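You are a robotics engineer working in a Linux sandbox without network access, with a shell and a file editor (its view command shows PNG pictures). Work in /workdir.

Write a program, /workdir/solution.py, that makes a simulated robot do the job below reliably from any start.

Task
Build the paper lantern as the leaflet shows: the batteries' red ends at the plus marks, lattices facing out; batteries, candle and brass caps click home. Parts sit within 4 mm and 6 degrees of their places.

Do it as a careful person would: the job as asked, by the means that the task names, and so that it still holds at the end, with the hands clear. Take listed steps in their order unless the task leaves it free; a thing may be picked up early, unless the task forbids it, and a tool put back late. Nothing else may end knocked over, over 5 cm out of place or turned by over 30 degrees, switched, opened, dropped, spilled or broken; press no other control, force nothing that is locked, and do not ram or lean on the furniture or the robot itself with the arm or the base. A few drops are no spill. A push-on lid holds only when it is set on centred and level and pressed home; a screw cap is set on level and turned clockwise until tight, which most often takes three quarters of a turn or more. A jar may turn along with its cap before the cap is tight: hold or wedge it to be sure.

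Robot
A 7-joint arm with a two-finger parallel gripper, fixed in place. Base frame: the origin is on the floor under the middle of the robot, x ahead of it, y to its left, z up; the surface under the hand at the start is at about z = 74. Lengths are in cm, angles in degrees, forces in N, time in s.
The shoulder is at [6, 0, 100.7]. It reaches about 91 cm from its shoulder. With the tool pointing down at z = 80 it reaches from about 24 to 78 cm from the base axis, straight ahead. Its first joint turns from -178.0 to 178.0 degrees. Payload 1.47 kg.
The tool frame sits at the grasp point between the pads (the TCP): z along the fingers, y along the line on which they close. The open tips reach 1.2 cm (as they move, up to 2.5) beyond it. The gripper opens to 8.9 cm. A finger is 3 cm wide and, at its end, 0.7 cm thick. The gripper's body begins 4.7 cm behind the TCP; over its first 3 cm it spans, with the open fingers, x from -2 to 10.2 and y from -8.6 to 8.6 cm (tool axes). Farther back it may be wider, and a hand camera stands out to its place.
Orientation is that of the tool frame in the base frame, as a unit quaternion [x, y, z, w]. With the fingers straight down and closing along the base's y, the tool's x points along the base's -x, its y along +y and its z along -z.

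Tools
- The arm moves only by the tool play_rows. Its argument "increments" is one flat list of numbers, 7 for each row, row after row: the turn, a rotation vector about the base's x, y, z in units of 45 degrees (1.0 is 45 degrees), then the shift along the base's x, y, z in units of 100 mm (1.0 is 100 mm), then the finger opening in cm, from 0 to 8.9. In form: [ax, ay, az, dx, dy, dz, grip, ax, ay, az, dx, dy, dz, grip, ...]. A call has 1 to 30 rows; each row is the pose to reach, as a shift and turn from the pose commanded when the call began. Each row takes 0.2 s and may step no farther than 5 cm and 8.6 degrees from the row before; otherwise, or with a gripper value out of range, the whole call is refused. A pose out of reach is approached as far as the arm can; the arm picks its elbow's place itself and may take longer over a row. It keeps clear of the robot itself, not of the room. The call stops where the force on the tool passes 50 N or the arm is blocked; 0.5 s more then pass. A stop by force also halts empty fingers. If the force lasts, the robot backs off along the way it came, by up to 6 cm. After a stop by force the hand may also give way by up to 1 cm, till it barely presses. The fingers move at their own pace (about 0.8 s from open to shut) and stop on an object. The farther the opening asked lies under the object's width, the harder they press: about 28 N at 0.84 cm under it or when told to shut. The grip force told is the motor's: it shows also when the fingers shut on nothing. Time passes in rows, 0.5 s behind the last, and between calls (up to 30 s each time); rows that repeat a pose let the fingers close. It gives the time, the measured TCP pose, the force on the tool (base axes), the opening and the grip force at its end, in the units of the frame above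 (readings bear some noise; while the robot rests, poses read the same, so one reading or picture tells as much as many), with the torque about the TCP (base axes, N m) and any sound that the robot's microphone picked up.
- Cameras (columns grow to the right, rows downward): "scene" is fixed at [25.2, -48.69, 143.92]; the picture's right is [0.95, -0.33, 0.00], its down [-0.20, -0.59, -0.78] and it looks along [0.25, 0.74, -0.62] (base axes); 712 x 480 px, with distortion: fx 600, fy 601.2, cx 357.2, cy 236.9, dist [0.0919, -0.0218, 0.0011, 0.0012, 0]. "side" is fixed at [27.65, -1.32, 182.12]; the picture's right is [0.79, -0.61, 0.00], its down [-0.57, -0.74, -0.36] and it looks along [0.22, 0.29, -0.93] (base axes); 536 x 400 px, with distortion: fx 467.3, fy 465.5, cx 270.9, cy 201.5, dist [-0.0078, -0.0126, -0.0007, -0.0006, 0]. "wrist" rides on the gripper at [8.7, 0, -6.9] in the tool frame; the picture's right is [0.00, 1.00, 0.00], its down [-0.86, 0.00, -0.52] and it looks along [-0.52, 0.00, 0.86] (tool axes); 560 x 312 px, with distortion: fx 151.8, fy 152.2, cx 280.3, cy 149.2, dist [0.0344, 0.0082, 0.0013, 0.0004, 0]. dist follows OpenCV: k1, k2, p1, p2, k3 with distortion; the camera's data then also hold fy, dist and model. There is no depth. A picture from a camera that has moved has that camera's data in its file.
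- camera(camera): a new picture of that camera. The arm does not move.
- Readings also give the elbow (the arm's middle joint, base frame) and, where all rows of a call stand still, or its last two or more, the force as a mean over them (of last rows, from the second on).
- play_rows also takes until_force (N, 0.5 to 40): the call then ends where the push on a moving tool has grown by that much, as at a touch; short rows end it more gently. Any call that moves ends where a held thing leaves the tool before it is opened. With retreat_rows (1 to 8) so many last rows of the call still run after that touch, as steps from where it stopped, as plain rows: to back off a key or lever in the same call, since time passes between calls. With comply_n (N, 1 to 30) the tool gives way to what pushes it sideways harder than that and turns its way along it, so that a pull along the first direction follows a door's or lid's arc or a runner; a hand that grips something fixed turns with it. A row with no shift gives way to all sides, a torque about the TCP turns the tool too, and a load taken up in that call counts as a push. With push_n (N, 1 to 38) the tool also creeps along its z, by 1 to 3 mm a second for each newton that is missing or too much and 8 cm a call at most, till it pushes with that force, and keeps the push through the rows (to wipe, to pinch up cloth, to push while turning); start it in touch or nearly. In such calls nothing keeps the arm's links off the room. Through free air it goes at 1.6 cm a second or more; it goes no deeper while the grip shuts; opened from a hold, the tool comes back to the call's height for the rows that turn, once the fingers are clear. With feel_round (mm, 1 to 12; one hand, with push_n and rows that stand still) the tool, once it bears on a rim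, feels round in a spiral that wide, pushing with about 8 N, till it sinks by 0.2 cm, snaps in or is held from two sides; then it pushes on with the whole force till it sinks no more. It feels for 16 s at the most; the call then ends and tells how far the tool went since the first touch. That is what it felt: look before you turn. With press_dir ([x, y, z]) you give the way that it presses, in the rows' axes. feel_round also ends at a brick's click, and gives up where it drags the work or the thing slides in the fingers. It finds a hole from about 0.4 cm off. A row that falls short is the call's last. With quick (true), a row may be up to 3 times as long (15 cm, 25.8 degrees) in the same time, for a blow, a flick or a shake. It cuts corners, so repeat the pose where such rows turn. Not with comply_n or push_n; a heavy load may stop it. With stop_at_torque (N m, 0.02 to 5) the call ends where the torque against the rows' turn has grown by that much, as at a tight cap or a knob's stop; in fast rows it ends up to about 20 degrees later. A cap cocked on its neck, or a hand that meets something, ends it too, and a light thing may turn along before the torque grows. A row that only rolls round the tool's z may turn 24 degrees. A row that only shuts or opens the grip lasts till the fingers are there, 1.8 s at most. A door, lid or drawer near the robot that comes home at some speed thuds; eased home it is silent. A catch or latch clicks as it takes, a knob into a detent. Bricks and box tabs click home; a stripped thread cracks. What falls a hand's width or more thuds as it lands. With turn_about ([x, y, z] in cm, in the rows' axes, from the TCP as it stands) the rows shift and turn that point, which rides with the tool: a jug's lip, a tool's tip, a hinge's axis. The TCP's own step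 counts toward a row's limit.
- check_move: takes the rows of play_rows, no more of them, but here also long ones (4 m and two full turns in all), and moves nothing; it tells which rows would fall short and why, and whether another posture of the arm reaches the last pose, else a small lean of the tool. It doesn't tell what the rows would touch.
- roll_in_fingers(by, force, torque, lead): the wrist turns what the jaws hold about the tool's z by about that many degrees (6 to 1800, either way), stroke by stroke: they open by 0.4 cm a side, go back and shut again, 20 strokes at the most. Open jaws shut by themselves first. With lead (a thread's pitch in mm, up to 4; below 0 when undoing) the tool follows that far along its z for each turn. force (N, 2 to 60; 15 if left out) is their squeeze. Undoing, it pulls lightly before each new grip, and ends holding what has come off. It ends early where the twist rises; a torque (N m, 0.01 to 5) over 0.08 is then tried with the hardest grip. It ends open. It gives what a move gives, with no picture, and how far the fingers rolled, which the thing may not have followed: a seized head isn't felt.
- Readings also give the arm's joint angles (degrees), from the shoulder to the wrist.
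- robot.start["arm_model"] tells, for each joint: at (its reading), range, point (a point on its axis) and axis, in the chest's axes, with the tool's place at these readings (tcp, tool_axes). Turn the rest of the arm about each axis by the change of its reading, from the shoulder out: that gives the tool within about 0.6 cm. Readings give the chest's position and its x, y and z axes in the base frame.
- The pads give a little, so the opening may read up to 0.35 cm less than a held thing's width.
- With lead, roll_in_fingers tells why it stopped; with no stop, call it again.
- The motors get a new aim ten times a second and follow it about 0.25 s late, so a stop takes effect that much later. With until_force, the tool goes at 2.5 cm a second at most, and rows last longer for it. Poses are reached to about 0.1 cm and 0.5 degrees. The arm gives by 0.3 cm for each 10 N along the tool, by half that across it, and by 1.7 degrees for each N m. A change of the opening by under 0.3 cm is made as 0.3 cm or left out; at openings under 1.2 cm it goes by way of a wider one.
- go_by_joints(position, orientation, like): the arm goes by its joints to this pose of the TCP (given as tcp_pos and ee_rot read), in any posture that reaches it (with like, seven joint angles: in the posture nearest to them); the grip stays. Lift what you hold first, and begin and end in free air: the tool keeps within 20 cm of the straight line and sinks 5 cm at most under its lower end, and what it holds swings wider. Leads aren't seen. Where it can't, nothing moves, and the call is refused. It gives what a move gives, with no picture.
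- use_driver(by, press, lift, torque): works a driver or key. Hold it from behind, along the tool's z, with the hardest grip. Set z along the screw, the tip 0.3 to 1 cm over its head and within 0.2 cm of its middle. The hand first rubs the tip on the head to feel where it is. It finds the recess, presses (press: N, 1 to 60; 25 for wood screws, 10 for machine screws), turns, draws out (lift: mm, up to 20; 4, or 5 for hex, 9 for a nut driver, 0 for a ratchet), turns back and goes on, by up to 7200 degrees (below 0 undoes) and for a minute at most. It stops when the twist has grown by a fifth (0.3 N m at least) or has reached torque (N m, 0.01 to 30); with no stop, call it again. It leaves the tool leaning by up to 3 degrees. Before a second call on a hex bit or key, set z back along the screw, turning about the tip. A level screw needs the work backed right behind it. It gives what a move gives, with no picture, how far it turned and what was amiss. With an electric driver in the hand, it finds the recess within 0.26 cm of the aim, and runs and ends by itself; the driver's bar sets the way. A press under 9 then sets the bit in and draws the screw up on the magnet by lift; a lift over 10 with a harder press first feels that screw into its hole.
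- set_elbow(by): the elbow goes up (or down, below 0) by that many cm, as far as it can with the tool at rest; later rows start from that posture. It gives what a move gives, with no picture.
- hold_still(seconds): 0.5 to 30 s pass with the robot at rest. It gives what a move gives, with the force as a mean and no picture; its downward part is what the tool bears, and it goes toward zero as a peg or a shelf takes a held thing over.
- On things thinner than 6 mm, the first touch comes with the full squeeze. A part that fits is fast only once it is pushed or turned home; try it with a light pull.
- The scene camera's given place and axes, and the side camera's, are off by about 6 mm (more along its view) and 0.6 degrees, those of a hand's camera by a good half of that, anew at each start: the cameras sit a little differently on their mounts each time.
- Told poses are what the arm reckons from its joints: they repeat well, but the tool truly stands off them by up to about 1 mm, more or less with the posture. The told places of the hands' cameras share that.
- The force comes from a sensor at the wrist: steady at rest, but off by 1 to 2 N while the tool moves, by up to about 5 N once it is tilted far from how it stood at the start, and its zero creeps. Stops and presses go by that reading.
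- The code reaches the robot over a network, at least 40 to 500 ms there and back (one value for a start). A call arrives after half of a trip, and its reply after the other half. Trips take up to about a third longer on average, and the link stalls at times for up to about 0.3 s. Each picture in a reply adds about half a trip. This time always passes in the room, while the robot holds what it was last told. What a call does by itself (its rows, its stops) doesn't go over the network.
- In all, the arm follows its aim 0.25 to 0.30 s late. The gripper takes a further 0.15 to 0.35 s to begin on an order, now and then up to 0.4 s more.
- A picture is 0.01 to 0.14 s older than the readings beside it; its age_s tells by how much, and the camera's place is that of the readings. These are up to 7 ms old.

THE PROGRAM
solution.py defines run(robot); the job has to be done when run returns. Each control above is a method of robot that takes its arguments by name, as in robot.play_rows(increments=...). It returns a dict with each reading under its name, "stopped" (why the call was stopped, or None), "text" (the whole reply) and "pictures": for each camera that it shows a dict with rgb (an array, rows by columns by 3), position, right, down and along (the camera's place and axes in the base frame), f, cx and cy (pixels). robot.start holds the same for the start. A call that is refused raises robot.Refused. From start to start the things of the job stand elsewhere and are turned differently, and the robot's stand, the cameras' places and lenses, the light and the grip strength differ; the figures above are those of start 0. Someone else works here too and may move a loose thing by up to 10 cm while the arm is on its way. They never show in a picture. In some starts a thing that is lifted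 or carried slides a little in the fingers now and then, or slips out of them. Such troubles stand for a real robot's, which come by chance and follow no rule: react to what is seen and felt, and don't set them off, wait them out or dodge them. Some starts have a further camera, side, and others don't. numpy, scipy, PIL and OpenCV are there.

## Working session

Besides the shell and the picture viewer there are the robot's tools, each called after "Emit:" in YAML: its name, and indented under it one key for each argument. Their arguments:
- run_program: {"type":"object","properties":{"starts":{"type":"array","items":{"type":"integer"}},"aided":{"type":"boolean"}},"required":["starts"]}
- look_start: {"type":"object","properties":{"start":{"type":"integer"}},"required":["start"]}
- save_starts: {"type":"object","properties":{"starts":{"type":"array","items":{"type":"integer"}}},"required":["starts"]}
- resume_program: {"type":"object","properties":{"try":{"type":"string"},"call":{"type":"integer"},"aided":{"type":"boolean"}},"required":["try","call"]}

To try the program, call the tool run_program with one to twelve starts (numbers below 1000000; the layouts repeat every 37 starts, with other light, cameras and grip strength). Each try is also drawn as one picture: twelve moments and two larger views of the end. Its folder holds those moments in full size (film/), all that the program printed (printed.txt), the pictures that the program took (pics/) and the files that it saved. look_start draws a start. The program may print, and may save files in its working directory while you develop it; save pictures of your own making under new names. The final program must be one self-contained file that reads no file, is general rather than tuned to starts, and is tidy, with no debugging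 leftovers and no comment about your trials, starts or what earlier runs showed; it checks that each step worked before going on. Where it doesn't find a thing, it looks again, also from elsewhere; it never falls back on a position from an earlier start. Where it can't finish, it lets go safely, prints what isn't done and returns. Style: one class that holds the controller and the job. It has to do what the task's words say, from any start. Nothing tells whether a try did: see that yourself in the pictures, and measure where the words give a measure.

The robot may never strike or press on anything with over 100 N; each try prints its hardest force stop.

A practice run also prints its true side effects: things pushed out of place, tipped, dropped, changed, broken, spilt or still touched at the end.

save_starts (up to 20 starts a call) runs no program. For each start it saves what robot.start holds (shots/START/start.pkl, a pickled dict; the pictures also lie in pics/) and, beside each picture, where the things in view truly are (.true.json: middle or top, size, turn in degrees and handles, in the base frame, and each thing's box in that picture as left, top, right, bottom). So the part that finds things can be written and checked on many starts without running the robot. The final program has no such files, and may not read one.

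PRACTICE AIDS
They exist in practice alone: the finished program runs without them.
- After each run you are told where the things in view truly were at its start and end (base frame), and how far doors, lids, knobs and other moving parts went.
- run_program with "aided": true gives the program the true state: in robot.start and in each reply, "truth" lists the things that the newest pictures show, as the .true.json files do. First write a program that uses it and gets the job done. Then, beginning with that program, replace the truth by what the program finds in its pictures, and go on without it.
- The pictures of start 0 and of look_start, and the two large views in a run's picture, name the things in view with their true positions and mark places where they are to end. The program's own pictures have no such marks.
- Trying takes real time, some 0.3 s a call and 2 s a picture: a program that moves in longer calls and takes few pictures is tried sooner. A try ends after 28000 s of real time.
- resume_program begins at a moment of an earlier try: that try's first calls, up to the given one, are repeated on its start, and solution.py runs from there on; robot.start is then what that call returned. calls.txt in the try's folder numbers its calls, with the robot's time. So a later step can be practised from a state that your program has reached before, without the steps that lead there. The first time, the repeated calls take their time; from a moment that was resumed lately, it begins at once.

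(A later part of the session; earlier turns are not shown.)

```bash
cd /workdir && cat src/e_plan.py
```

```text
# ---------------------------------------------------------------- reach and room

SHOULDER = np.array([6, 0, 100.7])
UPPER_ARM, FOREARM, WRIST_OFFSET, WRIST_RADIUS, HAND_LENGTH = 29.8, 35.1, 7.6, 7.0, 24.7


def dot(a, b):
    return (a * b).sum(-1)


def tilt_of(T):
    """How far the fingers are from pointing straight down."""
    return np.degrees(np.arccos(np.clip(-T[..., 2, 2], -1, 1)))


def wrist_of(T):
    """Where the forearm ends, counted from the shoulder."""
    along = T[..., :3, 2]
    out = T[..., :3, 3] - HAND_LENGTH * along - SHOULDER
    return out - WRIST_OFFSET * unit(out - dot(out, along)[..., None] * along)


def strain(T):
    """How awkward tool poses are for the arm with its elbow up and its wrist bent down; infinite if it can't."""
    along, wrist = T[..., :3, 2], wrist_of(T)
    span, level = np.linalg.norm(wrist, axis=-1), np.hypot(wrist[..., 0], wrist[..., 1])
    bend = np.arccos(np.clip((FOREARM ** 2 + span ** 2 - UPPER_ARM ** 2) / (2 * FOREARM * span), -1, 1))
    dip = (np.arctan2(-wrist[..., 2], level) + bend + np.radians(12.75))[..., None]
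    radial = unit(wrist * (1, 1, 0))
    forearm = np.cos(dip) * radial - np.sin(dip) * Z
    hinge = unit(np.cross(forearm, along))
    twist, flex, roll = (np.degrees(np.arccos(np.clip(dot(a, b), -1, 1)))
                         for a, b in ((hinge, np.cross(Z, radial)), (forearm, along), (-hinge, T[..., :3, 1])))
    cost = roll / 250 + ramp(roll, 120, 160) + ramp(span, 60, 64) + ramp(flex, 30, 14) + 1.5 * ramp(twist, 45, 85)
    possible = (span < 64) & (level > 14) & (flex > 14) & (flex < 160) & (twist < 85) & (roll < 160)
    return np.where(possible, cost, np.inf)


def lean_cost(tilt):
    """The price of working with the fingers that far from upright."""
    return np.where(tilt < 62, tilt / 30 + 2 * ramp(tilt, 42, 62), np.inf)


def to_polar(T):
    """Azimuth, radius and height about the arm's axis, the fingers' swing (two numbers) and their twist."""
    offset = T[:3, 3] - SHOULDER
    local = turn(Z, -bearing(offset)) @ T
    swing = unit(np.cross(-Z, local[:3, 2])) * tilt_of(T)
    upright = nudge(np.r_[0, 0, 0, -swing]) @ local
    return np.r_[bearing(offset), np.hypot(*offset[:2]), T[2, 3], swing[:2], bearing(upright[:3, 0])]


def from_polar(p):
    return shift(*SHOULDER[:2]) @ turn(Z, p[0]) @ nudge(np.r_[p[1], 0, p[2], p[3], p[4], 0]) @ hand_pose((0, 0, 0), p[5])


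def polar_leg(a, b, step=4.0, turn_step=7.5):
    """The poses after a, up to b, on the way round the arm's axis."""
    d = b - a
    length = np.linalg.norm([np.radians(d[0]) * max(a[1], b[1]), d[1], d[2]])
    angle = np.hypot(abs(d[0] + d[5]) + abs(d[0]) * tilt_of(from_polar(b)) / 60, np.hypot(d[3], d[4]))
    count = int(max(length / step, angle / turn_step)) + 1
    return [from_polar(a + d * k / count) for k in range(1, count + 1)]


def straight_leg(A, B, step, turn_step=7.5):
    length, angle = apart(A, B)
    count = int(max(length / step, angle / turn_step)) + 1
    return [blend(A, B, k / count) for k in range(1, count + 1)]


def raised(p, height):
    """A polar pose taken up to a height and drawn in as far as the arm's reach asks."""
    q = np.r_[p[:2], max(p[2], height), p[3:]]
    for inward in np.arange(0, 30, 1.5):
        trial = q - (0, inward, 0, 0, 0, 0)
        if np.isfinite(strain(from_polar(trial * (1, 1, 1, 1, 1, 0)))):
            return trial
    return q


def room_of(things, slack=0.0):
    """The things as obstacles: points on all their edges, and their larger solids. The hand may cut slack off its berth."""
    points, bodies = [np.zeros((1, 3))], []
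    for item in things:
        for body in getattr(item.model, "room", item.model.solids):
            points.append(apply(item.pose, body.skin))
            if body.radius > 1.4:
                bodies.append(placed(item.pose, body))
    return SimpleNamespace(points=np.vstack(points), bodies=bodies, slack=slack)


def hand_load(opening, model=None, grip=None):
    """What moves with the tool, as solids, their place on the tool and the extra berth that they need."""
    solids = hand_solids(opening)
    load = [(solids[:4], np.eye(4), 0.0), (solids[4:] + HAND_CAMERA, np.eye(4), 0.4)]
    return load + ([(model.solids, grip, 0.0)] if model is not None else [])


def gap(T, load, room, enough=2.0):
    """About how far the load at a tool pose stays from the table and the obstacles."""
    least = enough
    if tilt_of(T) > 25:
        least = min(least, np.linalg.norm(room.points - SHOULDER - wrist_of(T), axis=1).min() - WRIST_RADIUS)
    for solids, place, berth in load:
        frame, berth = T @ place, berth - room.slack
        skin = apply(frame, np.vstack([body.skin for body in solids]))
        low, high = skin.min(0) - least - berth, skin.max(0) + least + berth
        least = min(least, skin[:, 2].min() - TABLE - berth)
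        points = apply(inverse(frame), room.points[((room.points > low) & (room.points < high)).all(1)])
        for body in solids if len(points) else ():
            near = points[dot(points - body.middle, points - body.middle) < (body.radius + least + berth) ** 2]
            if len(near):
                least = min(least, -depth_in(body, near).max() - berth)
        for body in room.bodies:
            if (body.middle > low - body.radius).all() and (body.middle < high + body.radius).all():
                least = min(least, -depth_in(body, skin).max() - berth)
        if least < 0:
            break
    return least


def route(start, goal, load, room):
    """Rows between two polar poses, over whatever stands between them; None if there is no way."""
    ends = np.array([gap(from_polar(p), load, room) - 0.1 for p in (start, goal)])
    for berth, at_ends in ((1.2, np.minimum(ends, 1.0)), (0.6, np.minimum(ends, 0.1))):
        for height in np.r_[0, np.arange(min(start[2], goal[2]) + 3, 122, 3)]:
            vias = [start, raised(start, height), raised(goal, height), goal]
            legs = [leg for leg in zip(vias, vias[1:], (at_ends[0], berth, at_ends[1])) if np.abs(leg[0] - leg[1]).max() > 1e-3]
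            if all(gap(T, load, room) >= need for a, b, need in legs for T in polar_leg(a, b, 2.0)):
                return [T for a, b, _ in legs for T in polar_leg(a, b) + [from_polar(b)]] or [from_polar(goal)]
    return None


OUTLOOKS = spots(range(-135, 136, 15), (-15, 0, 15, 30, 45, 60), (0, -25, 25))
OUTLOOK_TURNS = np.array([hand_pose((0, 0, 0), heading, pitch) for heading, pitch, _ in OUTLOOKS])
OUTLOOK_SIGHTS = np.array([SIGHT * np.cos(a) + Y * np.sin(a) for a in np.radians(OUTLOOKS[:, 2])])


def vantage(point, distance, current, load, things, twist=None, earlier=()):
    """A tool pose from which the camera has a good look at a point, from another side than the earlier views."""
    room = room_of(things)
    screens = [(item.model.solids, item.pose) for item in things
               if np.linalg.norm(middle_of(item) - point) > 2 and item.model.radius > 4]
    turns = turn(Z, bearing(point - SHOULDER)) @ OUTLOOK_TURNS
    sights = np.einsum("nij,nj->ni", turns[:, :3, :3], OUTLOOK_SIGHTS)
    costs = np.abs(OUTLOOKS[:, 1]) / 50 + np.abs(OUTLOOKS[:, 2]) / 150 + ramp(sights[:, 2], -0.75, -0.5)
    if twist is None:
        costs += np.arccos(np.clip((np.einsum("nij,ij->n", turns[:, :3, :3], current[:3, :3]) - 1) / 2, -1, 1)) / 2.5
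    else:
        costs += np.abs(OUTLOOKS[:, 0] - twist) / 30
    for view in earlier:
        alike = sights @ unit(point - view.told[:3, 3])
        costs += 2.5 * ramp(alike, 0.74, 0.97) + 3 * ramp(alike, 0.97, 0.995)
    extras = np.array([0, 3, 7, 12, 18])
    poses = np.repeat(turns[:, None], len(extras), 1)
    poses[..., :3, 3] = point - (distance + extras)[:, None] * sights[:, None] - (turns[:, :3, :3] @ CAMERA_PLACE)[:, None]
    costs, poses, best = (costs[:, None] + extras / 6 + strain(poses)).ravel(), poses.reshape(-1, 4, 4), (np.inf, None)
    for k in np.argsort(costs)[:600]:
        if costs[k] < best[0] and gap(poses[k], load, room) > 1.5:
            hidden = hidden_from(apply(poses[k], CAMERA_PLACE), point + spots([-1, 1], [-1, 1], [0.5]), screens).mean()
            best = min(best, (costs[k] + 3 * hidden, poses[k]), key=lambda choice: choice[0])
    return best[1]


# ---------------------------------------------------------------- grasps

LEAST_GAP = 0.1
RELEASE = 0.7
HOVER = 3.0
PAD_PLACES = np.array([(aside, short) for aside in (0, -0.6, 0.6, -1.1, 1.1, -1.9, 1.9, -3, 3)
                       for short in (0, 0.15, 0.35, 0.6, 0.8, 1.4)])


def hand_axes(item, manner):
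    """The turns of the tool, in a thing's frame, in which it may be taken in this manner."""
    up = item.pose[2, :3]
    standing = manner.axes is None and abs(up[2]) > 0.85
    if manner.axes is None:
        first = 0 if standing else bearing(np.cross(up, Z))
        axes = [turn(Z, first + angle)[:3, 0] for angle in range(0, 360, 15)]
    else:
        axes = [side * axis for axis in manner.axes for side in (1, -1)]
    for axis in axes:
        lengthwise = abs(axis[2]) > 0.9
        start = unit(up * (1, 1, 0)) if lengthwise else unit(Z - axis[2] * axis)
        for pitch in np.arange(0, 360, 7.5 if abs(up @ axis) < 0.72 else 360):
            along = -turn(axis, pitch)[:3, :3] @ start
            if up @ along < (-0.8 if standing else -0.42) and abs(up @ axis) < 0.72:
                yield np.c_[np.cross(axis, along), axis, along]


def pick_options(item, held=None):
    """The grasps that the arm can reach: tool poses in the thing's frame, their manners and their costs."""
    if held:
        return inverse(held.grip)[None], [held.manner], np.zeros(1)
    floor = max(TABLE, apply(item.pose, item.model.corners)[:, 2].min() - 0.4)
    grasps, manners, costs = [], [], []
    for manner in WAYS[item.model.name]:
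        tip = tip_reach(manner.width)
        fingers = np.vstack([body.corners for body in hand_solids(manner.width)[:2]])
        aside, short = PAD_PLACES[PAD_PLACES[:, 1] < manner.depth + 0.25].T
        on_pad = np.c_[aside, 0 * aside, tip - manner.depth + short]
        for R in hand_axes(item, manner):
            contacts = ((manner.contacts - manner.anchor) @ R)[None] + on_pad[:, None]
            held = ((np.abs(contacts[..., 0]) < 1.36) & (contacts[..., 2] < tip - 0.17) & (contacts[..., 2] > tip - 3)).sum(1)
            places = manner.anchor - on_pad @ R.T
            lowest = apply(item.pose, places)[:, 2] + (fingers @ (item.pose[2, :3] @ R)).min()
            for k in np.flatnonzero((held >= manner.least) & (lowest > floor + LEAST_GAP)):
                grasps.append(pose(R, places[k]))
                manners.append(manner)
                costs.append(manner.cost + 0.45 * abs(aside[k]) + 1.5 * short[k] + manner.least / held[k])
    grasps = np.array(grasps).reshape(-1, 4, 4)
    tools = item.pose @ grasps
    costs = costs + lean_cost(tilt_of(tools)) + np.maximum(strain(tools), strain(moved(tools, lift_of(item) * Z)))
    keep = np.flatnonzero(np.isfinite(costs))
    return grasps[keep], [manners[k] for k in keep], costs[keep]


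def lift_of(item):
    return LIFT.get(item.model.name, 2.2)


def standoff(item, tool):
    """The pose from which the open fingers go straight to a grasp."""
    top = apply(inverse(tool) @ item.pose, item.model.corners)[:, 2].min()
    return tool @ shift(z=-np.clip(3.7 - top, 3, 7))


def straightened(grip, manner):
    """How a part lies in the tool's frame once the pads have closed on it."""
    closing = grip[1, :3]
    axes = [unit(closing * (1, 1, 0))] if manner.axes is None else [s * axis for axis in manner.axes for s in (1, -1)]
    axis = grip[:3, :3] @ max(axes, key=lambda other: other @ closing)
    anchor = apply(grip, manner.anchor)
    return shift(anchor[0], 0, anchor[2]) @ turn(np.cross(axis, Y), angle_between(axis, Y)) @ shift(*-anchor) @ grip


def least_gap(poses, room):
    least = 0.6
    for T, opening in poses:
        if least >= LEAST_GAP:
            least = min(least, gap(T, hand_load(opening), room, least))
    return least


def pick_gap(item, tool, width, room):
    """The room that the hand has for a pick, and how far it should open."""
    closed = least_gap([(tool, width), (moved(tool, lift_of(item) * Z), width)], room)
    if closed < LEAST_GAP:
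        return closed, width
    before = standoff(item, tool)
    for opening in (width + 1.8, width + 1.2, width + 0.7):
        least = min(closed, least_gap([(blend(tool, before, share), opening) for share in (0, 0.4, 1)], room))
        if least >= min(closed, 0.3) - 0.03:
            break
    return least, opening


def place_gap(tool, width, rise, room):
    return least_gap([(tool, width)] + [(moved(tool, share * rise * Z), width + RELEASE) for share in (0, 0.5, 1)], room)


def cheapest(item, grasps, manners, totals, placing, room, held):
    """Goes through a table of costs (grasp by goal) and yields the plans that have room, the best first.

    placing(g, k) gives the rest of a plan, or None.
    """
    picks, waiting = {}, []
    order = np.argsort(totals, axis=None)[:np.isfinite(totals).sum()]
    for g, k in zip(*np.unravel_index(order[:20000], totals.shape)):
        while waiting and waiting[0].cost <= totals[g, k] + 0.15:
            yield waiting.pop(0)
        if g not in picks:
            picks[g] = (1, None) if held else pick_gap(item, item.pose @ grasps[g], manners[g].width, room)
        plan = placing(g, k) if picks[g][0] >= LEAST_GAP else None
        if plan is not None:
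            plan.grasp, plan.manner, plan.opening = grasps[g], manners[g], picks[g][1]
            plan.cost = totals[g, k] + 3 * sum(max(0.0, 0.25 - left) for left in (picks[g][0], plan.gap))
            waiting = sorted(waiting + [plan], key=lambda other: other.cost)
    yield from waiting


def seat_plans(item, seats, plinth, room, held=None):
    """Plans that take a thing straight to one of the seats."""
    grasps, manners, costs = pick_options(item, held)
    exact = [k for k in np.argsort(costs) if not manners[k].cost][:2000]
    grasps, manners, costs = grasps[exact], [manners[k] for k in exact], costs[exact]
    goals = [(seat, seat.pose @ turn(Z, k * 360 / item.model.twins)) for seat in seats for k in range(item.model.twins)]
    places = np.array([plinth.pose @ T for _, T in goals])[None] @ grasps[:, None]
    rise, gaps = seats[0].entry + HOVER, {}
    totals, upright = np.full(places.shape[:2], np.inf), tilt_of(places) < 55
    totals[upright] = 2 * lean_cost(tilt_of(places[upright])) + np.maximum(strain(places[upright]), strain(moved(places[upright], rise * Z)))

    def placing(g, k):
        key = tuple(np.round(places[g, k, :3].ravel(), 2))
        if key not in gaps:
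            gaps[key] = place_gap(places[g, k], manners[g].width, rise, room) if len(gaps) < 1500 else 0
        if gaps[key] >= LEAST_GAP:
            return SimpleNamespace(place=places[g, k], rise=rise, gap=gaps[key], seat=goals[k][0], goal=goals[k][1])

    return cheapest(item, grasps, manners, totals + costs[:, None], placing, room, held)


def free_spots(item, things, table):
    """Level places on the table or a mat with room round them for the thing, the handiest first."""
    others = [other for other in things if other is not item]
    points = np.vstack([apply(other.pose, body.skin) for other in others
                        for body in getattr(other.model, "room", other.model.solids)])
    tree, tall = cKDTree(points[:, :2]), cKDTree(points[points[:, 2] > 80, :2])
    grid = spots(np.arange(0, 75, 2), np.arange(-60, 75, 2), [0])
    grid[:, 2] = ground_height(grid, [other for other in others if is_mat(other)])
    radius = np.linalg.norm(grid[:, :2] - SHOULDER[:2], axis=1)
    inland = np.array([cv2.pointPolygonTest(table, tuple(p), True) - 1 for p in grid[:, :2]])
    clear = np.minimum(tree.query(grid[:, :2])[0], inland) * (inland > item.model.radius)
    for other in others:
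        for body in getattr(other.model, "room", other.model.solids[:0 if is_mat(other) else None]):
            clear[depth_in(body, apply(inverse(other.pose), grid + 0.5 * Z)) > 0] = -1
    cost = (np.abs(radius - 45) / 10 - np.minimum(clear - item.model.radius, 4) / 2
            - np.minimum(tall.query(grid[:, :2])[0], 16) / 8 + np.linalg.norm(grid - middle_of(item), axis=1) / 80)
    chosen = []
    for k in np.argsort(cost):
        if clear[k] > min(item.model.radius, 3) + 0.8 and 30 < radius[k] < 66 and all(np.linalg.norm(grid[k] - spot) > 5 for spot in chosen):
            chosen.append(grid[k])
    return np.array(chosen[:10]).reshape(-1, 3)


def spot_plans(item, on_side, places, room, held=None):
    """Plans that set a thing down at one of the places: on its end or flat, or else lying with its top away from the robot."""
    grasps, manners, costs = pick_options(item, held)
    model = item.model
    if on_side:
        ups = unit(-grasps[:, :3, 2] * (1, 1, 0))
    else:
        ups = np.tile(Z * (np.sign(item.pose[2, 2]) if model is RAIL else 1), (len(grasps), 1))
    tilts = np.degrees(np.arccos(np.clip(-dot(ups, grasps[:, :3, 2]), -1, 1)))
    leans = np.minimum(np.array([0, 0.5, 1]) * RIGHTS_ITSELF.get(model.name, 0), tilts[:, None])
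    totals = costs[:, None] + 1.2 * lean_cost(tilts[:, None] - leans) + leans / 30
    stands = np.array([flat(*place, heading) for place in places for heading in range(0, 360, 30)]).reshape(-1, 4, 4)
    dislike, outward = np.arange(len(stands)) // 12 * 0.15, unit((stands[:, :3, 3] - SHOULDER) * (1, 1, 0))
    taken = cKDTree(room.points[:, :2])

    def placing(g, k):
        u = grasps[g, :3, :3].T @ ups[g]
        hinge = unit(np.cross(u, -Z) + 1e-6 * Y)
        tool = hand_pose((0, 0, 0), 0) @ turn(hinge, tilts[g] - leans[g, k])
        part = tool @ inverse(grasps[g])
        tool = moved(tool, -np.r_[apply(part, model.middle)[:2], apply(part, model.corners)[:, 2].min()])
        if gap(moved(tool, TABLE * Z), hand_load(manners[g].width + RELEASE), room_of([])) < LEAST_GAP:
            return None
        lie = tool @ turn(hinge, leans[g, k]) @ inverse(grasps[g])
        lies = stands @ moved(lie, -np.r_[apply(lie, model.middle)[:2], apply(lie, model.corners)[:, 2].min()])
        cost = np.maximum(strain(stands @ tool), strain(moved(stands @ tool, HOVER * Z))) + dislike
        cost -= dot(lies[:, :3, 2], outward) * (on_side and model is not BATTERY)
        free = (s for s in np.argsort(cost)[:np.isfinite(cost).sum()]
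                if taken.query(apply(lies[s], model.points[::4])[:, :2])[0].min() > 0.8)
        for s in itertools.islice(free, 20):
            left = place_gap(stands[s] @ tool, manners[g].width, HOVER, room)
            if left >= LEAST_GAP:
                dislike[s] += 1
                dislike[s // 12 * 12:][:12] += 0.2
                return SimpleNamespace(place=stands[s] @ tool, rise=HOVER, gap=left, seat=None, goal=lies[s])

    return cheapest(item, grasps, manners, totals, placing, room, held)


def best_plan(item, seats, plinth, things, table, held=None, slack=0.0):
    """The best plan for a part: straight to a seat, or else to a place where it can be taken better.

    Without seats, any free place will do. A fallen post is first stood up, to show which way its grooves face.
    """
    model, room = item.model, room_of([other for other in things if other is not item], slack)
    fallen = model is POST and (held.origin if held else item.pose)[2, 2] < 0.9
    direct = next(seat_plans(item, seats, plinth, room, held), None) if seats and not fallen else None
    if model is POST and item.carrier is not None or direct is not None and direct.cost < 6 + 3 * item.moves:
        return direct
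    places = free_spots(item, things, table)
    choices = [(direct.cost, direct)] if direct else []
    for on_side in SIDES.get(model.name, ()):
        for plan in itertools.islice(spot_plans(item, on_side, places, room, held), 5 if seats else 1):
            ready = seats and not (on_side and model is POST)
            after = next(seat_plans(thing(model, plan.goal), seats, plinth, room), None) if ready else None
            if after or not seats or item.moves < 3:
                choices.append((1 + 0.3 * plan.cost + (after.cost if after else 20 + on_side), plan))
            if after and after.cost < 4:
                break
    return min(choices, key=lambda choice: choice[0])[1] if choices else None
```

```bash
cd /workdir && sed -n 1,340p src/m_builder.py
```

```text
# ---------------------------------------------------------------- the builder

WORKSPACE = (40, 10), 75
GIVE = 0.015
DETENT = 0.2
SNUG = (0.22, 0.22, 0)
ACROSS = (0, 0.09, -0.09, 0, 0.18, -0.18, 0.05, -0.05, 0.27, -0.27)
SEARCH_PATTERN = [(0, 0)] + [(r * np.cos(a), r * np.sin(a)) for r, count in ((0.15, 6), (0.3, 10))
                             for a in np.arange(count) * 2 * np.pi / count]


class LanternBuilder:
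    """Moves the arm, keeps track of the things on the table and builds the lantern."""

    def __init__(self, robot):
        self.robot = robot
        self.latched, self.pictures = False, 0
        self.read(robot.start)
        self.aim, self.asked = self.tool, min(self.opening, WIDEST)
        self.camera = self.fix = np.eye(4)
        self.things, self.steps = [], leaflet_steps()
        self.table = self.plinth = self.held = None

    # ------------------------------------------------------------ moving

    def read(self, reply):
        self.reply = reply
        self.tool = pose(Rotation.from_quat(reply["ee_rot"]).as_matrix(), reply["tcp_pos"])
        self.force, self.opening = np.array(reply["ft_force"], float), reply["grip_width"]
        self.joints = np.array(reply["joint angles"], float)
        for sound in re.findall("snap|click|pop", reply["text"]):
            self.latched = sound != "pop"

    def play(self, rows, opening=None, **options):
        """Runs through tool poses and tells whether the arm got to the last of them."""
        self.asked = self.asked if opening is None else float(np.clip(opening, 0, WIDEST))
        while rows:
            count = 1
            while count < min(len(rows), 30) and apart(self.aim, rows[count])[1] < 120:
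                count += 1
            sent, rows = rows[:count], rows[count:]
            increments = [np.r_[rotation_between(self.aim, T) / 45, (T - self.aim)[:3, 3] / 10, self.asked] for T in sent]
            self.read(self.robot.play_rows(increments=np.ravel(increments).tolist(), **options))
            halted = bool(self.reply["stopped"]) or "out of reach" in self.reply["text"]
            if "on the row's line" in self.reply["text"]:
                way = [blend(A, B, share) for A, B in zip([self.aim] + sent, sent) for share in np.linspace(0, 1, 11)]
                self.aim = min(way, key=lambda T: np.linalg.norm((T - self.tool)[:3, 3]))
            else:
                self.aim = self.tool if halted else sent[-1]
            if apart(self.aim, self.tool)[0] > 0.3 + 0.08 * np.linalg.norm(self.force):
                self.aim, halted = self.tool, True
            if halted:
                return False
        return True

    def line(self, goal, step=2.0, opening=None, **options):
        return self.play(straight_leg(self.aim, goal, step), opening, **options)

    def rise(self, height, step=2.0):
        return self.line(moved(self.aim, height * Z), step)

    def set_fingers(self, opening):
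        self.play([self.aim] * 2, opening)

    def others(self, *items):
        """All things but these and the one in the hand."""
        left_out = [item.number for item in items] + ([self.held.item.number] if self.held else [])
        return [other for other in self.things if other.number not in left_out]

    def load(self, opening=None):
        if self.held:
            return hand_load(self.opening, self.held.item.model, self.held.grip)
        return hand_load(max(self.opening, opening or 0))

    def place_about_axis(self):
        """The aim in polar terms, its twist counted the way the wrist is wound."""
        place = to_polar(self.aim)
        if abs(place[5]) > 120 and place[5] * self.joints[6] > 0:
            place[5] -= 360 * np.sign(place[5])
        return place

    def follow_route(self, goal, opening=None):
        rows = route(self.place_about_axis(), goal, self.load(opening), room_of(self.others()))
        if rows is None:
            raise RuntimeError("there is no way for the hand")
        arrived = self.play(rows, opening)
        self.check_hold()
        return arrived

    def straighten_arm(self):
        """Brings the elbow, which wanders as the arm moves, back over the middle of the arm."""
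        start, room = self.place_about_axis(), room_of(self.others())
        free = [p for p in (raised(start, start[2] + up) for up in range(0, 40, 4))
                if gap(from_polar(p), self.load(), room, 6) > 5]
        if free and free[0][2] > start[2]:
            self.follow_route(free[0])
        place = self.place_about_axis()
        like = [place[0], self.joints[1], 0, self.joints[3], 0, self.joints[5], -place[5]]
        try:
            self.read(self.robot.go_by_joints(position=self.aim[:3, 3].tolist(), like=np.array(like).tolist(),
                                              orientation=Rotation.from_matrix(self.aim[:3, :3]).as_quat().tolist()))
        except self.robot.Refused:
            self.read(self.robot.set_elbow(by=20))
        if apart(self.aim, self.tool)[0] > 0.25:
            self.aim = self.tool
        self.check_hold()

    def travel(self, goal, opening=None):
        """Goes to a pose, over whatever stands in the way."""
        if goal is None:
            raise RuntimeError("there is no place for the hand")
        for again in (False, True):
            if again or abs(self.joints[2]) > 50:
                self.straighten_arm()
            if self.follow_route(to_polar(goal), opening):
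                return
            self.note("SHORT", None, self.reply["stopped"], np.round(apart(self.aim, goal), 1), self.joints)  #DEV
        raise RuntimeError("the arm did not get where it was sent")

    # ------------------------------------------------------------ looking

    def snap(self):
        picture = self.robot.camera(camera="wrist")["pictures"]["wrist"]
        view = make_view(picture, self.tool, self.opening)
        self.pictures += 1
        self.camera = blend(self.camera, inverse(self.tool) @ view.told, 1 / self.pictures)
        view.tool, view.fix = view.told @ inverse(self.camera), self.fix
        if self.held:
            self.held.item.pose = view.tool @ self.held.grip
        self.seen(view, picture)  #DEV
        return view

    def look_at(self, point, distance, twist=None, earlier=()):
        self.travel(vantage(np.array(point), distance, self.aim, self.load(), self.others(), twist, earlier))
        return self.snap()

    def look_twice(self, point, distance):
        first = self.look_at(point, distance)
        return [first, self.look_at(point, distance, earlier=[first])]

    def screens(self, *items):
        """The things that may hide these from the camera."""
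        return [other for other in self.things if not other.lost and all(other is not item for item in items)]

    def carried(self, item):
        return [other for other in self.things if other.carrier is item]

    def move(self, item, T):
        """Notes a new pose for a thing and for all that it carries."""
        change = (on_table(item.model, T) if is_large(item.model) else T) @ inverse(item.pose)
        for other in [item] + self.carried(item):
            other.pose = change @ other.pose

    def set_lost(self, item, lost):
        for other in [item] + self.carried(item):
            other.lost, other.views = lost, []

    def collect(self, model, views, centre, half):
        """Searches the views for the things of a model that are lost or not yet known."""
        known = [item for item in self.things if item.model is model]
        lost = [item for item in known if item.lost]
        wanted = next(count for kind, count in STOCK if kind is model) - len(known) + len(lost)
        for result in search(model, views, self.screens(), self.table, centre, half, wanted) if wanted else ():
            if lost:
                item = lost.pop(np.argmin([apart(other.pose, result.pose)[0] for other in lost]))
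            else:
                item = thing(model, result.pose)
                self.things += [item] + [thing(part, item.pose @ T, item) for part, T in RACKED.get(model.name, ())]
            self.move(item, result.pose)
            self.set_lost(item, False)
            item.views = result.views
            self.note("found", result)  #DEV

    def sweep(self, radius, height, azimuths):
        views = []
        for azimuth in sorted(azimuths, reverse=bool(bearing(self.aim[:3, 3] - SHOULDER) > 15)):
            self.travel(from_polar((azimuth, radius, height, 0, -20, 0)))
            views.append(self.snap())
        return views

    def survey(self):
        """Finds the table, the large things on it and as many of the small ones as show."""
        self.rise(max(0, 110 - self.aim[2, 3]))
        views = []
        for radius, height, azimuths in ((44, 114, (75, 35, -5, -45)), (52, 110, (95, 55, 15, -25, -65))):
            views += self.sweep(radius, height, azimuths)
            self.table = table_outline(views, *WORKSPACE)
            for model, _ in STOCK[:4] if self.table is not None else ():
                self.collect(model, views, *WORKSPACE)
            if sum(is_large(item.model) for item in self.things) == 4:
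                break
        else:
            raise RuntimeError("the plinth, the mats and the leaflet were not all found")
        self.plinth = next(item for item in self.things if item.model is PLINTH)
        self.calibrate()
        for view in views:
            view.fix = self.fix
        for mat in [item for item in self.things if is_mat(item)]:
            close = []
            for x in (8, -8):
                close.append(self.look_at(apply(mat.pose, (x, -9, 0)), 27, earlier=close))
            mat.views = mat.views + close
            views += close
        for item in self.things:
            if is_large(item.model) and item is not self.plinth:
                self.refit(item, item.views, (0.5, 0.5, 0.03, 0.1, 0.1, 2))
        for model, _ in STOCK[4:9]:
            self.collect(model, views, *WORKSPACE)

    def calibrate(self):
        """Finds how the camera sits on the hand from views of the plinth from all sides."""
        for _ in range(4):
            T, others = self.plinth.pose, self.screens(self.plinth)
            views = [self.look_at(T[:3, 3], distance, twist) for twist, distance in ((-110, 19), (-20, 30), (15, 17), (110, 19))]
            for reaches in ((12, 10, 8, 6, 4, 3), (8, 6, 4, 3, 2, 1.5, 1.5, 1.5)):
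                T = fit(PLINTH, on_table(PLINTH, T), views, (1, 1, 0.03, 0.1, 0.1, 3), others, reaches,
                        camera_spread=(0.4, 0.4, 0.6, 0.5, 0.5, 0.5)).pose
            self.note("calibrated", fit_level(PLINTH, T, views, [0.01] * 6, others, (1.5,)), np.round([agreement(PLINTH, T, view, others) for view in views], 2), vec(views[0].fix))  #DEV
            if min(agreement(PLINTH, T, view, others) for view in views) > 0.38:
                self.fix = views[0].fix
                return self.move(self.plinth, T)
            self.find_again(self.plinth)
        raise RuntimeError("the plinth could not be measured")

    def refit(self, item, views, spread):
        """Measures a thing anew whose pose is nearly known; tells whether it is there."""
        others = self.screens(item)
        result = fit_level(item.model, item.pose, views, spread, others, (5, 4, 3, 2, 1.5, 1.5))
        newest = agreement(item.model, result.pose, views[-1], others)
        self.note("refit", result, round(newest, 2), apply(result.pose, item.model.middle) - middle_of(item), rotation_between(item.pose, result.pose))  #DEV
        if newest < 0.25 or result.colour < 0.25:
            return False
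        self.move(item, result.pose)
        item.views = views[-3:]
        return True

    def relocate(self, item, views, afresh=False):
        """Measures a part in views of which the last is new; tells whether it is still there."""
        if item.carrier is not None:
            return self.refit(item, views, IN_RACK)
        model, others = item.model, self.screens(item)
        result = locate(model, item.pose, views, others)
        if afresh:
            rival = identify(model, plan_under(item, others), views, others)
            result = rival if rival.worth > 1.03 * result.worth else result
        newest, alone = agreement(model, result.pose, views[-1], others), locate(model, result.pose, views[-1:], others)
        self.note("locate", result, f"new {newest:.2f} alone {alone.score:.2f} {misfit(model, alone.pose, result.pose):.1f} up {result.pose[2, 2]:.2f}", apply(result.pose, item.model.middle) - middle_of(item))  #DEV
        if newest < 0.28 or result.colour < 0.35 or alone.score > newest + 0.2 and misfit(model, alone.pose, result.pose) > 1:
            return False
        item.pose, item.views = twin_near(model, result.pose, item.pose), views[-2:]
        return True

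    def measure_plinth(self, views, farthest=1.2):
        """Measures the plinth with all that is built on it; tells whether it is there."""
        plinth, parts = self.plinth, self.carried(self.plinth)
        model = joined(PLINTH, [(part.model, inverse(plinth.pose) @ part.pose) for part in parts])
        others, results = self.screens(plinth, *parts), []
        for radius in np.arange(0, farthest + 0.1, 0.4):
            results += [fit(model, moved(plinth.pose, by), views, (0.4, 0.4, 0.03, 0.1, 0.1, 2), others)
                        for by in ring(radius, 0, max(1, round(12 * radius)))]
            result = max(results, key=lambda other: other.score)
            if result.score > 0.48:
                break
        self.note("plinth", judged(result, views, others), len(results), (result.pose - plinth.pose)[:3, 3], round(rotation_between(plinth.pose, result.pose)[2], 1), result.error[[0, 1, 5]])  #DEV
        stayed = misfit(PLINTH, result.pose, plinth.pose) < 0.3
        if result.score < (0.25 if stayed else 0.36) or result.seen < 200:
            return False
        self.move(plinth, result.pose)
        return True

    def find_again(self, item):
        """Looks for a thing that is not where it was: first round about that place, then everywhere."""
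        self.set_lost(item, True)
        if item.carrier is not None and not self.held:
            self.find_again(item.carrier)
            if self.refit(item, [self.look_at(middle_of(item), 22)], IN_RACK):
                return
            item.carrier, item.lost = None, True
        centre, views = np.r_[middle_of(item)[:2], MAT_TOP], []
        for distance in (32, 26, 26):
            views.append(self.look_at(centre, distance + 8 * is_large(item.model), earlier=views))
            if len(views) > 1:
                self.collect(item.model, views, centre, 14 + item.model.radius)
                if not item.lost:
                    return
        self.search_table(item.model)
        if item.lost:
            raise RuntimeError(f"a {item.model.name} was not found again")

    def find_plinth(self):
        """Finds the plinth anew; only a pose that also fits all that is built on it counts."""
        plinth, before = self.plinth, self.plinth.pose
        if self.measure_plinth(self.look_twice(before[:3, 3], 34), 2.4):
            return
        try:
            self.find_again(plinth)
            if not self.measure_plinth(self.look_twice(plinth.pose[:3, 3], 30)):
                raise RuntimeError("the plinth was not found again")
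        except RuntimeError:
            self.move(plinth, before)
            self.set_lost(plinth, False)
            raise

    def search_table(self, model):
        """Looks over the whole table for the missing things of a model."""
        for radius, height, azimuths in ((44, 112, (85, 50, 15, -20, -55)), (58, 104, (95, 70, 45, 20, -5, -30, -55))):
            before = len([item for item in self.screens() if item.model is model])
            self.collect(model, self.sweep(radius, height, azimuths), *WORKSPACE)
            if len([item for item in self.screens() if item.model is model]) > before:
                return

    def inspect(self, item):
        """Takes a close look at a part, and finds it again if it has gone."""
        for _ in range(3):
            if item.lost:
                self.find_again(item)
            point, distance = middle_of(item), 15.5 + item.model.radius / 2
            views = self.look_twice(point, distance) if item.carrier is None else [self.look_at(point, distance + 3)]
            if self.relocate(item, views, afresh=True):
                return
            item.lost = True
        raise RuntimeError(f"a {item.model.name} could not be made out")

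    # ------------------------------------------------------------ holding

    def check_hold(self):
        if self.held and (self.opening < self.held.width - 0.25 or "left the tool" in self.reply["text"]):
            item, grip, self.held = self.held.item, self.held.grip, None
            item.pose, item.lost = self.tool @ grip, True
            raise RuntimeError(f"a {item.model.name} slipped out of the fingers")

    def measure_hold(self, view):
        """Measures how the part lies between the pads; it may have slid or swung there."""
        held, model = self.held, self.held.item.model
        anchor = apply(held.grip, held.manner.anchor)
        T, pivot = view.tool @ held.grip, view.tool @ shift(*anchor)
        result = fit(model, T, [view], (0.15, 0.01, 0.06, 0.2, 2, 0.3), (), (4, 3, 2, 1.5, 1.5), pivot)
        slid = [fit(model, start @ inverse(pivot) @ T, [view], (0.15, 0.01, 0.3, 0.2, 4, 0.3), (), (6, 4, 3, 2, 1.5), start)
```

```bash
cd /workdir && sed -n 341,700p src/m_builder.py; cat build.py
```

```text
                for drop in np.arange(0, held.manner.depth + 2, 0.42) for swing in (-18, -8, 0, 8, 18)
                for start in [moved(pivot, -drop * Z) @ turn(Y, swing)]]
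        best = max(slid, key=lambda other: other.score - 0.004 * apart(other.pose, T)[1])
        self.note("hold", judged(result, [view], ()), vec(inverse(pivot) @ result.pose @ inverse(T) @ pivot)[::2], f"| alt {best.score:.2f}", vec(inverse(pivot) @ best.pose @ inverse(T) @ pivot)[::2], self.opening)  #DEV
        if best.score - 0.004 * apart(best.pose, T)[1] > result.score + 0.08:
            result = best
            self.note("SLID", judged(result, [view], ()), vec(inverse(pivot) @ result.pose @ inverse(T) @ pivot)[::2])  #DEV
        held.grip = straightened(inverse(view.tool) @ result.pose, held.manner)
        held.item.pose = view.tool @ held.grip

    def pick(self, item, plan):
        """Takes a thing as planned and lifts it; tells whether the plan still fitted it."""
        planned = item.pose @ plan.grasp
        self.travel(standoff(item, planned), plan.opening)
        if not self.relocate(item, item.views + [self.snap()]):
            item.lost = True
            self.inspect(item)
            return False
        tool = item.pose @ plan.grasp
        distance, angle = apart(planned, tool)
        if distance > 0.6 or angle > 7:
            return False
        before = standoff(item, tool)
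        self.line(before)
        self.play(straight_leg(before, tool @ shift(z=-0.6), 0.4) + straight_leg(tool @ shift(z=-0.6), tool, 0.15), until_force=5)
        if apart(self.tool, tool)[0] > 0.25:
            self.line(before)
            raise RuntimeError(f"the fingers met something at a {item.model.name}")
        self.set_fingers(plan.manner.width - 0.9)
        if not -0.3 < self.opening - plan.manner.width < 0.3:
            self.set_fingers(plan.opening)
            self.line(before)
            raise RuntimeError(f"the fingers did not get hold of a {item.model.name}")
        grip = straightened(inverse(self.tool) @ item.pose, plan.manner)
        self.held = SimpleNamespace(item=item, grip=grip, manner=plan.manner, width=self.opening, origin=item.pose)
        item.carrier, item.views = None, []
        self.rise(lift_of(item) + 1.5, 0.8)
        self.check_hold()
        self.measure_hold(self.snap())
        return True

    def let_go(self, rise):
        """Opens the fingers a little and draws them up."""
        held, self.held = self.held, None
        held.item.pose = self.tool @ held.grip
        self.set_fingers(held.manner.width + RELEASE)
        self.rise(rise, 1.2)

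    def lower(self, goal, force=4.0, step=0.1):
        """Goes slowly to a pose or to a touch before it; gives the height that is left."""
        self.line(goal, step, until_force=force)
        self.check_hold()
        return self.tool[2, 3] - goal[2, 3]

    def put_down(self, place):
        """Lets the held thing go where it touches down, with the tool at about this pose."""
        self.travel(moved(place, HOVER * Z))
        self.lower(moved(place, 0.7 * Z), 4, 0.5)
        self.lower(moved(place, -0.5 * Z), 3, 0.08)
        self.let_go(HOVER + 2)

    def set_aside(self, plan):
        """Puts the held thing on a free place."""
        item = self.held.item
        self.measure_hold(self.snap())
        place = plan.place @ inverse(plan.grasp) @ inverse(self.held.grip)
        place[:3, :3] = plan.place[:3, :3]
        self.put_down(place)
        item.pose, item.moves = plan.goal, item.moves + 1

    # ------------------------------------------------------------ mounting

    def enter(self, seat_tool, seat):
        """Feels round a seat until the held part dips into it; gives the tool's pose at the seat."""
        depth, first = min(0.7, seat.entry - 0.05), 2 * seat.tries % 7
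        for offset in SEARCH_PATTERN[first:] + SEARCH_PATTERN[:first]:
            T = moved(seat_tool, (*offset, 0))
            if self.lower(moved(T, (seat.entry + 0.35) * Z), 5, 0.5) > 0.3:
                break
            left = self.lower(moved(T, (seat.entry - depth) * Z))
            self.note("probe", None, np.round(offset, 2), round(left, 2), vec(self.tool @ inverse(self.aim))[3:], (self.tool - self.aim)[:3, 3], self.force)  #DEV
            if left < depth - (0.35 if seat.entry > 1 else 0.05):
                return T
            self.line(moved(T, (seat.entry + 0.35) * Z))
        raise RuntimeError(f"a {seat.model.name} did not go into its seat")

    def enter_grooves(self, panel):
        """Dips one lower corner of the held panel into its groove, then the other; gives the tool's pose at the seat."""
        side = np.sign(self.held.grip[0, 0])
        corner, to_tool = shift(side * 5.45), inverse(self.held.grip)

        def at(height, along, lean, first, second):
            slant = turn(Z, np.degrees(side * (first - second) / 10.9)) @ turn(Y, side * lean)
            return panel @ shift(side * along, first, 12 + height) @ corner @ slant @ inverse(corner) @ to_tool

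        for first in ACROSS:
            if self.lower(at(0.35, -0.12, 4.5, first, 0), 4, 0.5) > 0.3:
                raise RuntimeError("a panel met something over its grooves")
            left = self.lower(at(-0.5, -0.12, 4.5, first, 0), 3, 0.08)
            self.note("corner A", None, first, round(left, 2), apply(inverse(panel) @ self.tool @ self.held.grip, [(side * 5.45, 0, 0), (-side * 5.45, 0, 0)]).ravel(), self.force, self.reply["ft_torque"])  #DEV
            if left < 0.2:
                break
            self.line(at(0.35, -0.12, 4.5, first, 0))
        else:
            raise RuntimeError("a panel did not go into its first groove")
        for second in ACROSS:
            self.line(at(-0.5, 0.2, 4.5, first, second))
            self.play(straight_leg(self.aim, at(-0.55, 0.2, 0, first, second), 1, 0.45), until_force=3)
            corners = apply(inverse(panel) @ self.tool @ self.held.grip, [(side * 5.45, 0, 0), (-side * 5.45, 0, 0)])
            self.note("corner B", None, second, corners.ravel(), self.force, self.reply["ft_torque"], bool(self.reply["stopped"]))  #DEV
            if corners[1, 2] < 11.7:
                self.lower(at(-0.7, 0, 0, 0, 0), 6, 0.3)
                return panel @ to_tool
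            self.line(at(-0.5, 0.2, 4.5, first, second))
        raise RuntimeError("a panel did not go into its second groove")

    def work_in(self, T, seat):
        """Lowers the held part to its seat, with small circles where it may hang on an edge; gives the height left.

        Every rail is drawn to the same side of its pins, so that their notches line up.
        """
        if seat.model is RAIL:
            T = moved(T, self.plinth.pose[:3, :3] @ SNUG)
            self.line(moved(T, 1.35 * Z), 0.2)
        if self.tool[2, 3] > T[2, 3] + 1.5:
            self.lower(moved(T, 0.8 * Z), 6, 0.4)
        least, most = WORKING.get(seat.key[0], (0, 4))
        x, y = self.plinth.pose[:3, 0], self.plinth.pose[:3, 1] * (seat.model is not BATTERY)
        for count, radius in enumerate((0.2, 0.3, 0.45, 0.6, None)):
            left = self.lower(moved(T, -0.3 * Z), 4) - 0.3
            self.note("lowered", None, round(left, 2), self.force)  #DEV
            if seat.model is RAIL and left > 0.2 and count in (0, 2, 4):
                left = self.lower(moved(T, -0.9 * Z), 12, 0.15) - 0.9
                self.note("lowered", None, f"H{left:.2f}", self.force)  #DEV
            if count == most or count >= least and left < 0.2:
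                return left
            centre = moved(T, (left - 0.15) * Z)
            self.play([moved(centre, radius * (np.cos(a) * x + np.sin(a) * y)) for a in np.linspace(0, 4 * np.pi, 13)] + [centre])

    def sits(self, item, seat, views):
        """Whether the views show a part in its seat, ready to be pressed home if it has to click."""
        self.measure_plinth(views)
        model, others = item.model, self.screens(item)
        T = moved(self.plinth.pose @ seat.pose, DETENT * (model.name in PRESSING) * Z)
        results = [fit_level(model, moved(T, up * Z) @ turn(Y, np.degrees(slant / model.radius)) @ turn(X, roll), views,
                             (0.2, 0.2, 0.15, 2, 2, 2), others, (4, 3, 2, 1.5, 1.5))
                   for up, slant, roll in ((0, 0, 0), (0.6, 0, 0), (0.3, 0.4, 0), (0.3, -0.4, 0), (0.4, 0, 9), (0.4, 0, -9))]
        result = max(results, key=lambda other: other.score + 0.05 * (other is results[0]))
        self.note("check", result, round(misfit(model, result.pose, T), 2), apply(result.pose, model.middle) - apply(T, model.middle), np.round([r.score for r in results], 2))  #DEV
        item.pose = result.pose
        return result.score > 0.3 and misfit(model, result.pose, T) < 0.45

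    def press_home(self, item, seat):
        """Presses a part down with the finger tips until it clicks."""
        top, opening = PRESSING[item.model.name]
        point, room = (self.plinth.pose @ seat.pose)[:3, 3] + top * Z, room_of(self.others(item))
        poses = [hand_pose(point + tip_reach(opening) * Z, bearing(self.plinth.pose[:3, 0]) + k * 90) for k in range(4)]
        T = min(poses, key=lambda T: strain(T) + apart(T, self.aim)[1] / 100 + 9 * (gap(T, hand_load(opening), room) < 0.1))
        self.travel(moved(T, 3 * Z), opening)
        for _ in range(3):
            self.line(moved(T, 1.2 * Z))
            self.lower(moved(T, -0.2 * Z), 5, 0.15)
            touch = self.aim
            while not self.latched and self.force[2] < 39 and self.aim[2, 3] > T[2, 3] - 2.6:
                deeper = np.clip((42 - self.force[2]) / 30, 0.12, 0.3)
                if not self.line(moved(self.aim, np.r_[GIVE * self.force[:2], -deeper]), 0.2):
                    break
            self.note("pressed", None, self.latched, round(self.tool[2, 3] - T[2, 3], 2), self.force, self.opening)  #DEV
            self.play(straight_leg(self.aim, touch, 0.4) + straight_leg(touch, moved(T, 3 * Z), 1.5))
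            if self.latched:
                return
        raise RuntimeError(f"a {item.model.name} did not click home")

    def hover(self, plan):
        """Brings the held part over its seat, by what the camera shows of both."""
        def wanted():
            return moved(self.plinth.pose @ plan.goal @ inverse(self.held.grip), plan.rise * Z)

        for _ in range(4):
            self.travel(wanted())
            view = self.snap()
            self.measure_hold(view)
            if not self.measure_plinth([view]):
                self.find_plinth()
                raise RuntimeError("the plinth was not where it had been")
            distance, angle = apart(self.aim, wanted())
            if distance < 0.5 and angle < 3:
                return

    def mount(self, plan):
        """Carries the held part to its seat and puts it in."""
        item, seat = self.held.item, plan.seat
        self.hover(plan)
        goal, self.latched = self.plinth.pose @ plan.goal, False
        try:
            if item.model in (CREAM_PANEL, RED_PANEL):
                T = self.enter_grooves(goal)
            else:
                T = self.enter(goal @ inverse(self.held.grip), seat)
            if self.work_in(T, seat) > (0.25 if item.model is RAIL and seat.tries < 4 else max(0.8, seat.entry / 4)):
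                raise RuntimeError(f"a {item.model.name} stuck on its way down")
        except RuntimeError:
            self.rise(max(1, goal[2, 3] + plan.rise - (self.aim @ self.held.grip)[2, 3]) if self.held else 4, 1.0)
            self.check_hold()
            raise
        finally:
            seat.tries += 1
        self.let_go(7)
        if not self.sits(item, seat, [self.snap()]):
            self.inspect(item)
            measured = item.pose
            if not self.sits(item, seat, item.views):
                item.pose = measured
                raise RuntimeError(f"a {item.model.name} does not sit in its place")
        if item.model.name in PRESSING:
            self.press_home(item, seat)
        item.pose, item.carrier, seat.part = self.plinth.pose @ seat.pose, self.plinth, item

    # ------------------------------------------------------------ the job

    def plan_for(self, item, seats):
        plans = (best_plan(item, seats, self.plinth, self.things, self.table, self.held, slack) for slack in (0, 0.15))
        return next(filter(None, plans), None)

    def deliver(self, plan, seats):
        """Takes the held part where the plan says; after a mishap it tries anew, then sets the part down."""
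        item = self.held.item
        for attempt in range(6):
            try:
                return self.mount(plan) if plan.seat else self.set_aside(plan)
            except RuntimeError as trouble:
                self.note("MISHAP", None, trouble)  #DEV
                if not self.held:
                    raise
            plan = attempt > 1 and item.model is not POST and self.plan_for(item, []) or self.plan_for(item, seats)
            if plan is None:
                break
        self.put_down(self.held.origin @ inverse(self.held.grip))

    def choose(self, seats):
        """The loose part to take next for some seats."""
        model = seats[0].model
        for _ in range(3):
            loose = [item for item in self.things if item.model is model and item.carrier is not self.plinth]
            if model is RAIL:
                loose = sorted(loose, key=lambda item: -item.pose[2, 2] * seats[0].pose[2, 2])[:len(seats)]
            if loose:
                order = -1 if model in (CREAM_PANEL, RED_PANEL) else 1
                return min(loose, key=lambda item: (item.failures, order * np.linalg.norm((middle_of(item) - SHOULDER)[:2])))
            self.search_table(model)
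        raise RuntimeError(f"no {model.name} was found")

    def fetch(self, item, seats):
        """One attempt at putting a part into one of the seats, or at making it ready for that."""
        item.failures += 1
        self.inspect(item)
        for _ in range(3):
            plan = self.plan_for(item, seats)
            if plan is None:
                return self.make_room(item, seats)
            self.note("plan", None, item.model.name, plan.seat and plan.seat.key, f"cost {plan.cost:.1f} open {plan.opening:.1f} gap {plan.gap:.2f} tilt {tilt_of(item.pose @ plan.grasp):.0f}/{tilt_of(plan.place):.0f}", vec(plan.grasp))  #DEV
            if self.pick(item, plan):
                item.failures -= 1
                return self.deliver(plan, seats)

    def make_room(self, item, seats):
        """Sets aside a loose neighbour that keeps the hand from a part."""
        near = [other for other in self.others(item) if other.carrier is None and not is_large(other.model)
                and np.linalg.norm(middle_of(other) - middle_of(item)) < 9 + other.model.radius + item.model.radius]
        for other in sorted(near, key=lambda other: np.linalg.norm(middle_of(other) - middle_of(item))) if seats else ():
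            if best_plan(item, seats, self.plinth, self.others(other), self.table):
                self.note("MAKING ROOM", None, item.model.name, other.model.name)  #DEV
                return self.fetch(other, [])
        raise RuntimeError(f"there is no way to take a {item.model.name}")

    def build(self):
        if self.plinth is None:  #DEV
            self.survey()  #DEDENT
        for name, seats in self.steps:
            for _ in range(4 * len(seats) + 4):
                free = [seat for seat in seats if seat.part is None]
                if free:
                    self.checkpoint(name)  #DEV
                    try:
                        self.fetch(self.choose(free), free)
                    except RuntimeError as trouble:
                        self.note("TROUBLE", None, trouble)  #DEV
                        if self.held:
                            raise
            if any(seat.part is None for seat in seats):
                raise RuntimeError(f"the {name} are not all in place")

    def withdraw(self):
        """Puts back whatever the hand still holds and takes the hand up and away."""
        if self.held:
            self.put_down(self.held.origin @ inverse(self.held.grip))
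        self.follow_route(raised(self.place_about_axis(), 110))

    def run(self):
        for task in (self.build, self.withdraw):
            try:
                task()
            except (RuntimeError, self.robot.Refused) as trouble:
                print("Stopped:", trouble)
        missing = [name for name, seats in self.steps if any(seat.part is None for seat in seats)]
        print("Not done: " + ", ".join(missing) if missing else "The lantern is built.")


def run(robot):
    LanternBuilder(robot).run()
"usage: build.py final | build.py [stop=NAME] [resume=RUN:CALL]"
import sys,glob
src=''.join(open(f).read() for f in sorted(glob.glob('/workdir/src/*.py')))
if sys.argv[1:]==['final']:
    out=[]
    for l in src.split('\n'):
        if l.endswith('#DEV'): continue
        if l.endswith('#DEDENT'): l=l[4:-len('  #DEDENT')]
        out.append(l)
    src='\n'.join(out)
else:
    c=dict(a.split('=') for a in sys.argv[1:])
    if 'resume' in c: r,n=c['resume'].split(':'); c['resume']=(r,int(n))
    src+=f'\nCONFIG={c!r}\n'+open('/workdir/dev/hook.py').read()
compile(src,'solution.py','exec'); open('/workdir/solution.py','w').write(src); print(len(src.split('\n')),'lines')
```

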